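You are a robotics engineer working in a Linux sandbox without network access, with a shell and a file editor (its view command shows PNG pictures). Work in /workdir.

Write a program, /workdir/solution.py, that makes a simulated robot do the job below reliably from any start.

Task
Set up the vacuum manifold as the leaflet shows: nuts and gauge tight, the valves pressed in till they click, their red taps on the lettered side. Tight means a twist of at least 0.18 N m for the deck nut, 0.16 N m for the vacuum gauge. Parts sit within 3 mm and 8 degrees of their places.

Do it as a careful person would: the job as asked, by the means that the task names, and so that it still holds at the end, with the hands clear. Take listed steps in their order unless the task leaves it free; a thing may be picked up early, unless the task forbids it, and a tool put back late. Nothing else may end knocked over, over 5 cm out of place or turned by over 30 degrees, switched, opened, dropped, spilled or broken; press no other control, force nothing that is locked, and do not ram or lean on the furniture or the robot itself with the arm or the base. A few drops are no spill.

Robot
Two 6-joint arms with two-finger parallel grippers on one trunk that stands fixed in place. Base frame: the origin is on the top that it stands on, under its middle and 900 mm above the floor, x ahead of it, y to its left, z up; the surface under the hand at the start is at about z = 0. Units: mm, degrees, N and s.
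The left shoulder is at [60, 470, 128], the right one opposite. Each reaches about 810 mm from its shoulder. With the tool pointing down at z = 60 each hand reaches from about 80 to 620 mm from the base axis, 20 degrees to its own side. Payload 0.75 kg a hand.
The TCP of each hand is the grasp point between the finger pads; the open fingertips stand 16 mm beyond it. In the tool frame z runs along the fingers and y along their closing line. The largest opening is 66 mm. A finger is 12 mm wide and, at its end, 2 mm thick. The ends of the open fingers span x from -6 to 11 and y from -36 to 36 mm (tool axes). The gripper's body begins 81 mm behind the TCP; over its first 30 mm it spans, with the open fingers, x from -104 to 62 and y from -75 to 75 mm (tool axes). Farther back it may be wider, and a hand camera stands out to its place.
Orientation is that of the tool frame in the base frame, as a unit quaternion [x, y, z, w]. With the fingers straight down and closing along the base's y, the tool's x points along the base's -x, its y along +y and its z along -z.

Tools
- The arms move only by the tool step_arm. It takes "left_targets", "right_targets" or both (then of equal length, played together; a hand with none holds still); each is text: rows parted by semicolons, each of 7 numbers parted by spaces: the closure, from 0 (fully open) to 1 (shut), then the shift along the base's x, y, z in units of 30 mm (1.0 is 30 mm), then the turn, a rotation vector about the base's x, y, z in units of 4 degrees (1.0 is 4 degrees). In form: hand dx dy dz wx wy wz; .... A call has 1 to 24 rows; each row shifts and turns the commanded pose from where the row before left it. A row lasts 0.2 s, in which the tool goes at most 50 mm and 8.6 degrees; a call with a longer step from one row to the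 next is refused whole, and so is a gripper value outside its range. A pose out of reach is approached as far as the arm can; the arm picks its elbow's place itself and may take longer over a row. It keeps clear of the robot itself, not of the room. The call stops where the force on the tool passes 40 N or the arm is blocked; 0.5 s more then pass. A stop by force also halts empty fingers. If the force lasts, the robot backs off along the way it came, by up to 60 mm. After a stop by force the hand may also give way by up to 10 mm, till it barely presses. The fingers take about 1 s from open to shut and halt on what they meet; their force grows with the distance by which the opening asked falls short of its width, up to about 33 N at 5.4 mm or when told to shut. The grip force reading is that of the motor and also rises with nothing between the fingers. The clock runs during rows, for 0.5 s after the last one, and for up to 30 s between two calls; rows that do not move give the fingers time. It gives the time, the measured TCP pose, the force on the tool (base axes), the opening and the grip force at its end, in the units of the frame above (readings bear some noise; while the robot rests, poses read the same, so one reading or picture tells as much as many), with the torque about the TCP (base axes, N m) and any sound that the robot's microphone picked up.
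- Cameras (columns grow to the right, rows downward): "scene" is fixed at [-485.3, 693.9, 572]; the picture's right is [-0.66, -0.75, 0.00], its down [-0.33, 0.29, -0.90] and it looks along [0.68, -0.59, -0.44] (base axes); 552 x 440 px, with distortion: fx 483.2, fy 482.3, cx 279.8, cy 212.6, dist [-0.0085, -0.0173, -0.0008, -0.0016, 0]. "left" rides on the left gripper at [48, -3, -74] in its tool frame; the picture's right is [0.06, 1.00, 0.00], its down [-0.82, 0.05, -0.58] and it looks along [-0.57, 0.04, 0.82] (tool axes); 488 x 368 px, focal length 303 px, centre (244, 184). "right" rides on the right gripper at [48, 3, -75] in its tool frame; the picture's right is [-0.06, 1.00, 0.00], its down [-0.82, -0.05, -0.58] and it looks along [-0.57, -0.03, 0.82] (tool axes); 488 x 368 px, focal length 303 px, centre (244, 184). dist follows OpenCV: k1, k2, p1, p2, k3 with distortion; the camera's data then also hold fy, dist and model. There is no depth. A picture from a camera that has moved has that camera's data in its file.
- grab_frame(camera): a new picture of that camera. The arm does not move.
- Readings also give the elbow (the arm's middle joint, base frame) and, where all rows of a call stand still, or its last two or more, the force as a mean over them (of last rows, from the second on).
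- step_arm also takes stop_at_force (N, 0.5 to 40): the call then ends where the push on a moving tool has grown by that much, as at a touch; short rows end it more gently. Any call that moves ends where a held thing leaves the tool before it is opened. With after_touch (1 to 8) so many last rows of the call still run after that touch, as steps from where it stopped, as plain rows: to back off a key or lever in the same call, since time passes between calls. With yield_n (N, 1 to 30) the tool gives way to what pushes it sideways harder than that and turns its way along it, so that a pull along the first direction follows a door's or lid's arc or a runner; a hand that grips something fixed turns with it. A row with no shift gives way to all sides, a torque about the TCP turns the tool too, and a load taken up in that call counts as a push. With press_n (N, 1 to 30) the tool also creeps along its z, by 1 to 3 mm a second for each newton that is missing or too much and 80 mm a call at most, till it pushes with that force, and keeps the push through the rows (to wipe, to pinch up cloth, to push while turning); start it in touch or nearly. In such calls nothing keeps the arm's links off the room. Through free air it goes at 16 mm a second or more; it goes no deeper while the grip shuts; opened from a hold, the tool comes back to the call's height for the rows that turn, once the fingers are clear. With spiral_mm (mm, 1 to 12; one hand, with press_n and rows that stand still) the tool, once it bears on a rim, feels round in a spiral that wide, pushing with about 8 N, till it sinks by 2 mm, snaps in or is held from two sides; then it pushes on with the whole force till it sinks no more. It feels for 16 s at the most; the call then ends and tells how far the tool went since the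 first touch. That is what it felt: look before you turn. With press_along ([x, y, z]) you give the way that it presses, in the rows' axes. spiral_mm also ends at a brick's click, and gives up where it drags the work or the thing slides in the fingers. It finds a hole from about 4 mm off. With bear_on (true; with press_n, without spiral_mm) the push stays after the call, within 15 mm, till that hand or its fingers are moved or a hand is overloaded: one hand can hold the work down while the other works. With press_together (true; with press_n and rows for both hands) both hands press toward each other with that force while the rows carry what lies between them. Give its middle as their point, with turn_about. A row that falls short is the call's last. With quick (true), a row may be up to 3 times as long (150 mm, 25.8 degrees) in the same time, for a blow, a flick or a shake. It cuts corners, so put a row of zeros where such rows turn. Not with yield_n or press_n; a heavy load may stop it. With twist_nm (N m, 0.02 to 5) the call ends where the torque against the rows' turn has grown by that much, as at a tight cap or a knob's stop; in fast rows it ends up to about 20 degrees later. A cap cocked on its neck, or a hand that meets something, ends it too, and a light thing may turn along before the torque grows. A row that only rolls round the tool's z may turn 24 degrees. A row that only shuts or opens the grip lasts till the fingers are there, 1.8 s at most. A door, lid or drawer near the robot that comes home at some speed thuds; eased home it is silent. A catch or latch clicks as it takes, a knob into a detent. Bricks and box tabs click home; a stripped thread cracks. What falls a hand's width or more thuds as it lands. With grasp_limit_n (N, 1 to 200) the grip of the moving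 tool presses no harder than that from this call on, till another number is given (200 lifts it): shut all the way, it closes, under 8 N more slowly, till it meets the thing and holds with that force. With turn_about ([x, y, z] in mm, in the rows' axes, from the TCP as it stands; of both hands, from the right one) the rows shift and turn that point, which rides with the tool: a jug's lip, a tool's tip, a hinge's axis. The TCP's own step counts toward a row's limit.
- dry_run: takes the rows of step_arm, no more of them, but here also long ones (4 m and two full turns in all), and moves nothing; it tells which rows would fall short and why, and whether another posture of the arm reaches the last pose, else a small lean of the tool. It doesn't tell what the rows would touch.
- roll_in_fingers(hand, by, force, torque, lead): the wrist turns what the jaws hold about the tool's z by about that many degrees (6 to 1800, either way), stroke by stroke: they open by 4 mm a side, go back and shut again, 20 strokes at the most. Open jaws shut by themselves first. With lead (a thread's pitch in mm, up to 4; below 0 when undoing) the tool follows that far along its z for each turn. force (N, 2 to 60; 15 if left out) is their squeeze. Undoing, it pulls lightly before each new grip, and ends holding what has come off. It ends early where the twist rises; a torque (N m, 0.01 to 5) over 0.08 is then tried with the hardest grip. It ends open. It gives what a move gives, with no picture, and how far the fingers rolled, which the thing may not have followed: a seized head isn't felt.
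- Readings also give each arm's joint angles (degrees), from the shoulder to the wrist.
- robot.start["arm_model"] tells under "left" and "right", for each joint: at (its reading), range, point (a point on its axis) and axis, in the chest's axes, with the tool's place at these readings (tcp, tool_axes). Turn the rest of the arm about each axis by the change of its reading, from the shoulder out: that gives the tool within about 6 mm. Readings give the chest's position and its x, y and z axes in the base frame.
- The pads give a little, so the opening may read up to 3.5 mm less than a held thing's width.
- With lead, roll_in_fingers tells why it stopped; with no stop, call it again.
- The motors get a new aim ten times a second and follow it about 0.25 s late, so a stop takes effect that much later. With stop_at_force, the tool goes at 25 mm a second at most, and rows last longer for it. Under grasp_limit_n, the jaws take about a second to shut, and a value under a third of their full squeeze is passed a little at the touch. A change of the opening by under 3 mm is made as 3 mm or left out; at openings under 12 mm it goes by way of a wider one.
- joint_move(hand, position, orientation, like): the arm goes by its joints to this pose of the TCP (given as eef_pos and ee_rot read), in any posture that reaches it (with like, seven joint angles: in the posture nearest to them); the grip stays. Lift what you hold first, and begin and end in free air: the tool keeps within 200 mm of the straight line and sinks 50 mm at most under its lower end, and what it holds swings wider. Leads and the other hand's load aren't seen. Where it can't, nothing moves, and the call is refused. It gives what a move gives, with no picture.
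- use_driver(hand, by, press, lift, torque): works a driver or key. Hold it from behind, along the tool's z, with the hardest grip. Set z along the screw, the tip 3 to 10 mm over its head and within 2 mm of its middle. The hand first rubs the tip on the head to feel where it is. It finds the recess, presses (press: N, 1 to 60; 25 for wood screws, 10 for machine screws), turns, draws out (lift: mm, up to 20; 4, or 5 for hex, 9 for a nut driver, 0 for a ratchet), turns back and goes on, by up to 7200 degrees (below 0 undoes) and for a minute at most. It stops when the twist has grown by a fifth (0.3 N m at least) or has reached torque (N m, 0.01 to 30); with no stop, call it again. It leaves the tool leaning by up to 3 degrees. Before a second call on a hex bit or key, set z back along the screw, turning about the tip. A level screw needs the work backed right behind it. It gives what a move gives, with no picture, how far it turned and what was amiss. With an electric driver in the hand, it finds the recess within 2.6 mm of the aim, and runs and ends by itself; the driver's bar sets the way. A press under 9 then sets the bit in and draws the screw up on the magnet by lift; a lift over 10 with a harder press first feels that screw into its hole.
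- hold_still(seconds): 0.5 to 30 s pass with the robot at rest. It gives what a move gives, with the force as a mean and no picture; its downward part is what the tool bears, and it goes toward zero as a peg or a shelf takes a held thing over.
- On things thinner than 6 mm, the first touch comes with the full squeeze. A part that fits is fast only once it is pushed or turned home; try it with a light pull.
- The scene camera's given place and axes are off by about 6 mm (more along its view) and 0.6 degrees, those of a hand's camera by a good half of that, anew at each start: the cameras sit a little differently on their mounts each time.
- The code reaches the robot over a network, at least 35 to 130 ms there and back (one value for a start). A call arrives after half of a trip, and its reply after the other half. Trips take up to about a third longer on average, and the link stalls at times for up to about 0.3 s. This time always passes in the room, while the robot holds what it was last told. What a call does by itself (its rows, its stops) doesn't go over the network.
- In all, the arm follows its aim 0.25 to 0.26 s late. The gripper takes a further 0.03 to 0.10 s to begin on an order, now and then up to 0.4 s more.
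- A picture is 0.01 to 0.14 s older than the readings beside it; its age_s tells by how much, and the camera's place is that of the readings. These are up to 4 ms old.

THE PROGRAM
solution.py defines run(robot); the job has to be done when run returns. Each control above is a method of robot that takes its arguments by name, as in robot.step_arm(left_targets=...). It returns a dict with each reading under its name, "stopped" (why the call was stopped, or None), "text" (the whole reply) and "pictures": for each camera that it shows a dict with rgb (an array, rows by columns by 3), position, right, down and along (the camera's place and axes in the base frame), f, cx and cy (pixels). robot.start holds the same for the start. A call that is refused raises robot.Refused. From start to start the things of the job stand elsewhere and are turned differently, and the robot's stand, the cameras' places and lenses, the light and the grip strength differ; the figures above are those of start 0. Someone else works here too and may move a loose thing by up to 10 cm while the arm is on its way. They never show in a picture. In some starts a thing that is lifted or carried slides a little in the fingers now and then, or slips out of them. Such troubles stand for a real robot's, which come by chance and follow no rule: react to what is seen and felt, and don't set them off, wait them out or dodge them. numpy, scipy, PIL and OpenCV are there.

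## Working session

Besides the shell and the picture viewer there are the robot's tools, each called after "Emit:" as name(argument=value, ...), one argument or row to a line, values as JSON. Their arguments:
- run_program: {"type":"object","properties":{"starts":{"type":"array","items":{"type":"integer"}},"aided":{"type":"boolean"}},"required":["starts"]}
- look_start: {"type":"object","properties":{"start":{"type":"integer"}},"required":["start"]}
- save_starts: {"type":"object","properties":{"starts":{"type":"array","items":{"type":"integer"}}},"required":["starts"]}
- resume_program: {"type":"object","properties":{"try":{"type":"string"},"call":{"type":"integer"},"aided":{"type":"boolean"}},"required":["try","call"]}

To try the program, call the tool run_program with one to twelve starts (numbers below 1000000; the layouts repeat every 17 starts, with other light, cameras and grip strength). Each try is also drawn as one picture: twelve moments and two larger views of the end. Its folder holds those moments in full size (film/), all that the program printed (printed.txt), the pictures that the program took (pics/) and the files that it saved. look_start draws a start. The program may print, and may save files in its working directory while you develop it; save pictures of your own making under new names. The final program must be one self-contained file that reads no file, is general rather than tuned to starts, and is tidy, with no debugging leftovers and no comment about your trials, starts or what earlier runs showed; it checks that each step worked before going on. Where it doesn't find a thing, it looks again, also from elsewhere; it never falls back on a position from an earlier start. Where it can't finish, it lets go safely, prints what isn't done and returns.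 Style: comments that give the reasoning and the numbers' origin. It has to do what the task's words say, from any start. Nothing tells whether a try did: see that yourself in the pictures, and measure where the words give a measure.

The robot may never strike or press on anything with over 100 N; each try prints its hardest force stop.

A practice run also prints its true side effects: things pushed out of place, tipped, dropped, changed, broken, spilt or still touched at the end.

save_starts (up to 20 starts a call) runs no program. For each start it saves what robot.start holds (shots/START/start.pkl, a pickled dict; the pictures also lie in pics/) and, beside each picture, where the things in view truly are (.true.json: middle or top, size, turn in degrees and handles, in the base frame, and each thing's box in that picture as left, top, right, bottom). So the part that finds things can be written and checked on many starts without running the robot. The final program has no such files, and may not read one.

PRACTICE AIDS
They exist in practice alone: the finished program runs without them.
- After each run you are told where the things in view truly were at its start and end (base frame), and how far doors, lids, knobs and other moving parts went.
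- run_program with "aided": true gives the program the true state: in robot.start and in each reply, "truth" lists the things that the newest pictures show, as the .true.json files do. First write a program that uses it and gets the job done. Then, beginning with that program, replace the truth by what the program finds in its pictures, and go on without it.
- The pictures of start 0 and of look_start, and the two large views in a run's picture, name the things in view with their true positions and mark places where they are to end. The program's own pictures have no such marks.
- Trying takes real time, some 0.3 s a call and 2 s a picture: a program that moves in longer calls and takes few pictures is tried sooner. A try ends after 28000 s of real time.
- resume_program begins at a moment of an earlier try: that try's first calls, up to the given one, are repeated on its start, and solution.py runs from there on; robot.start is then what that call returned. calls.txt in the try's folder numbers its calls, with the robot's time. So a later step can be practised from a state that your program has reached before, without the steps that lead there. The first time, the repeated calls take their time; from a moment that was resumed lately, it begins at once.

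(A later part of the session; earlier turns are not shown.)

View /workdir/dev/hands53.png

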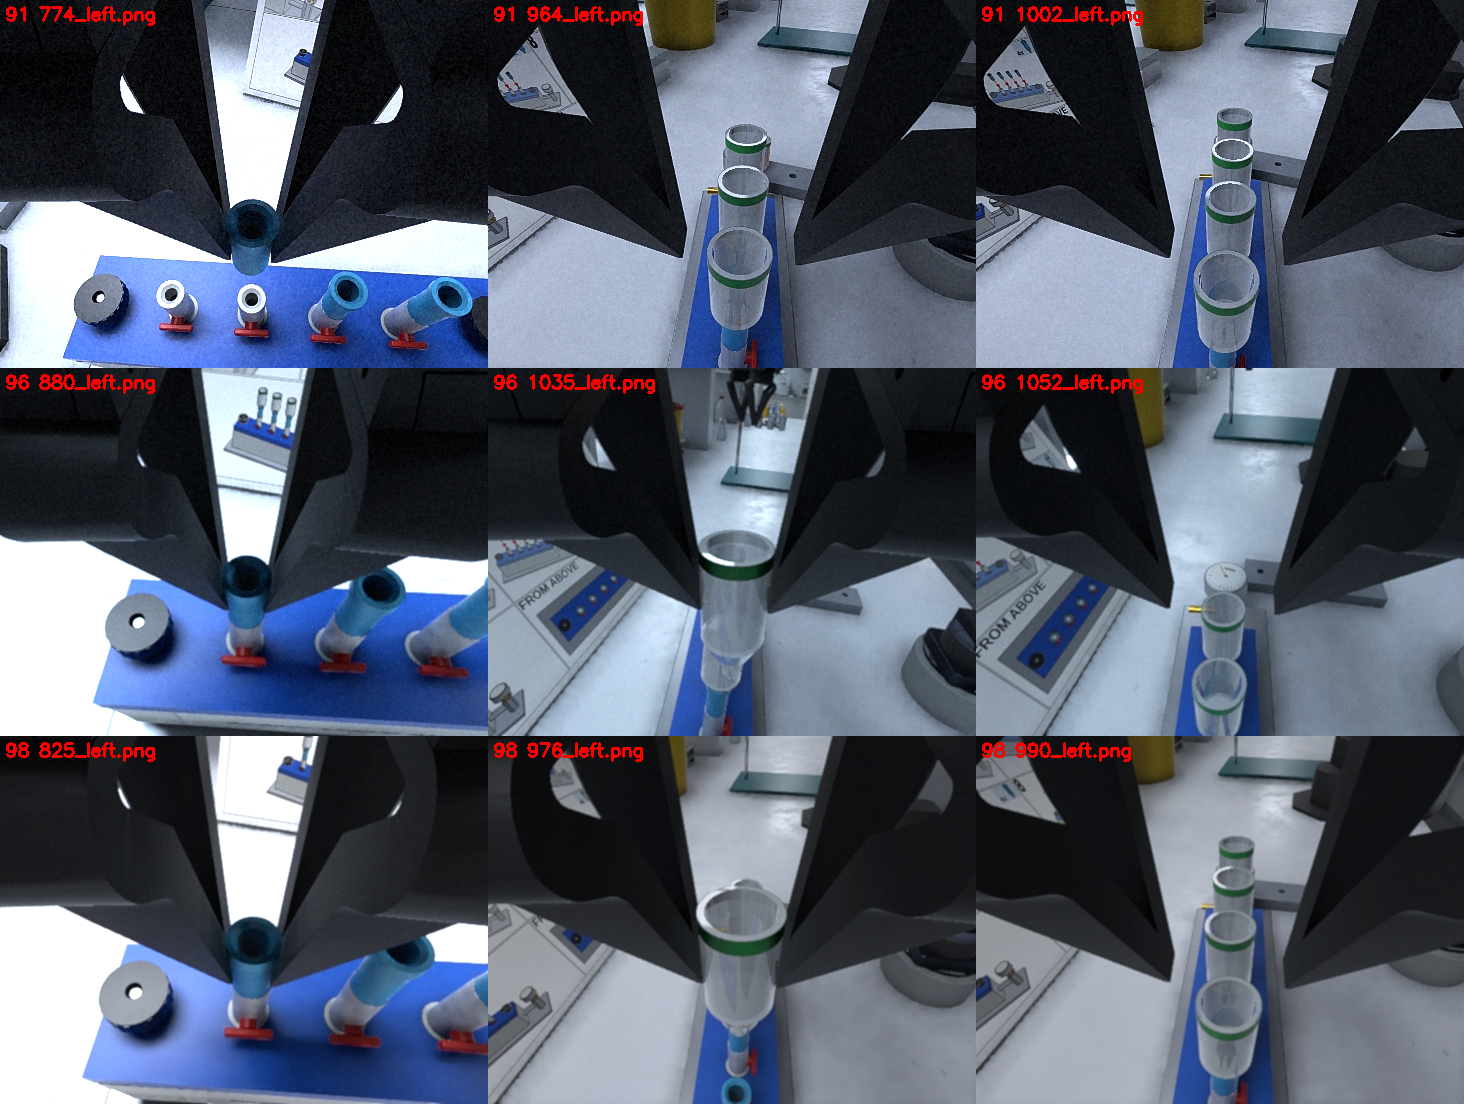

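```bash
cd /workdir; python - <<'E'
import glob,cv2,numpy as np,os
fs=sorted(glob.glob('runs/053_start98/pics/*_left.png'),key=lambda f:int(os.path.basename(f).split('_')[0]))
good=[f for f in fs if (lambda im:((im[...,0]-im[...,2])>45).mean()>.03)(cv2.imread(f).astype(int))]
ims=[]
for f in (good[-38],good[-35],good[-32]):
    im=cv2.imread(f)[::-1,::-1].copy();cv2.putText(im,os.path.basename(f),(5,20),0,.6,(0,0,255),2);ims.append(cv2.resize(im,(488,368)))
cv2.imwrite('dev/nut98.png',np.hstack(ims))
E
cmp solution.py runs/053_start102/solution.py && echo "solution.py is the tested file"
```

```text
solution.py is the tested file
```

View /workdir/dev/nut98.png

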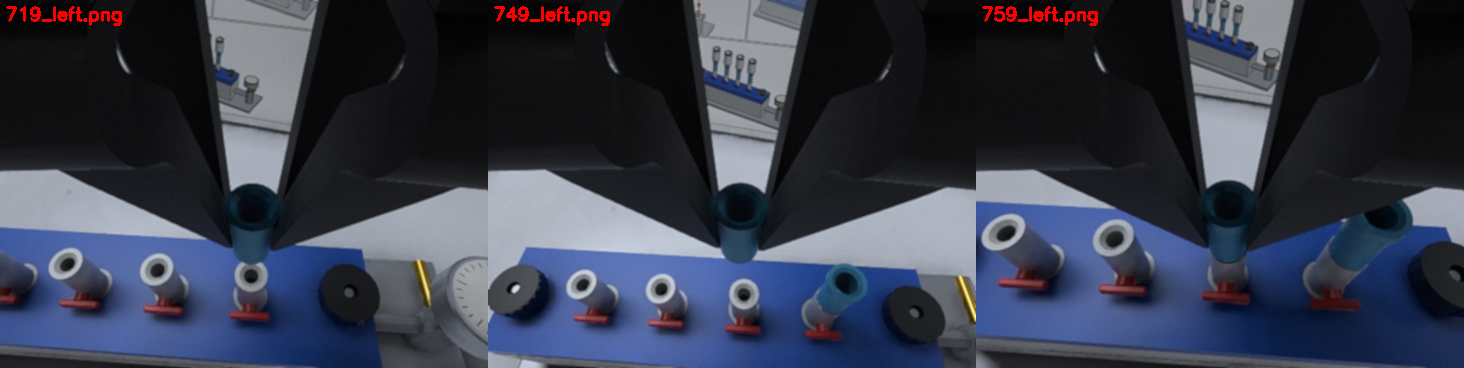

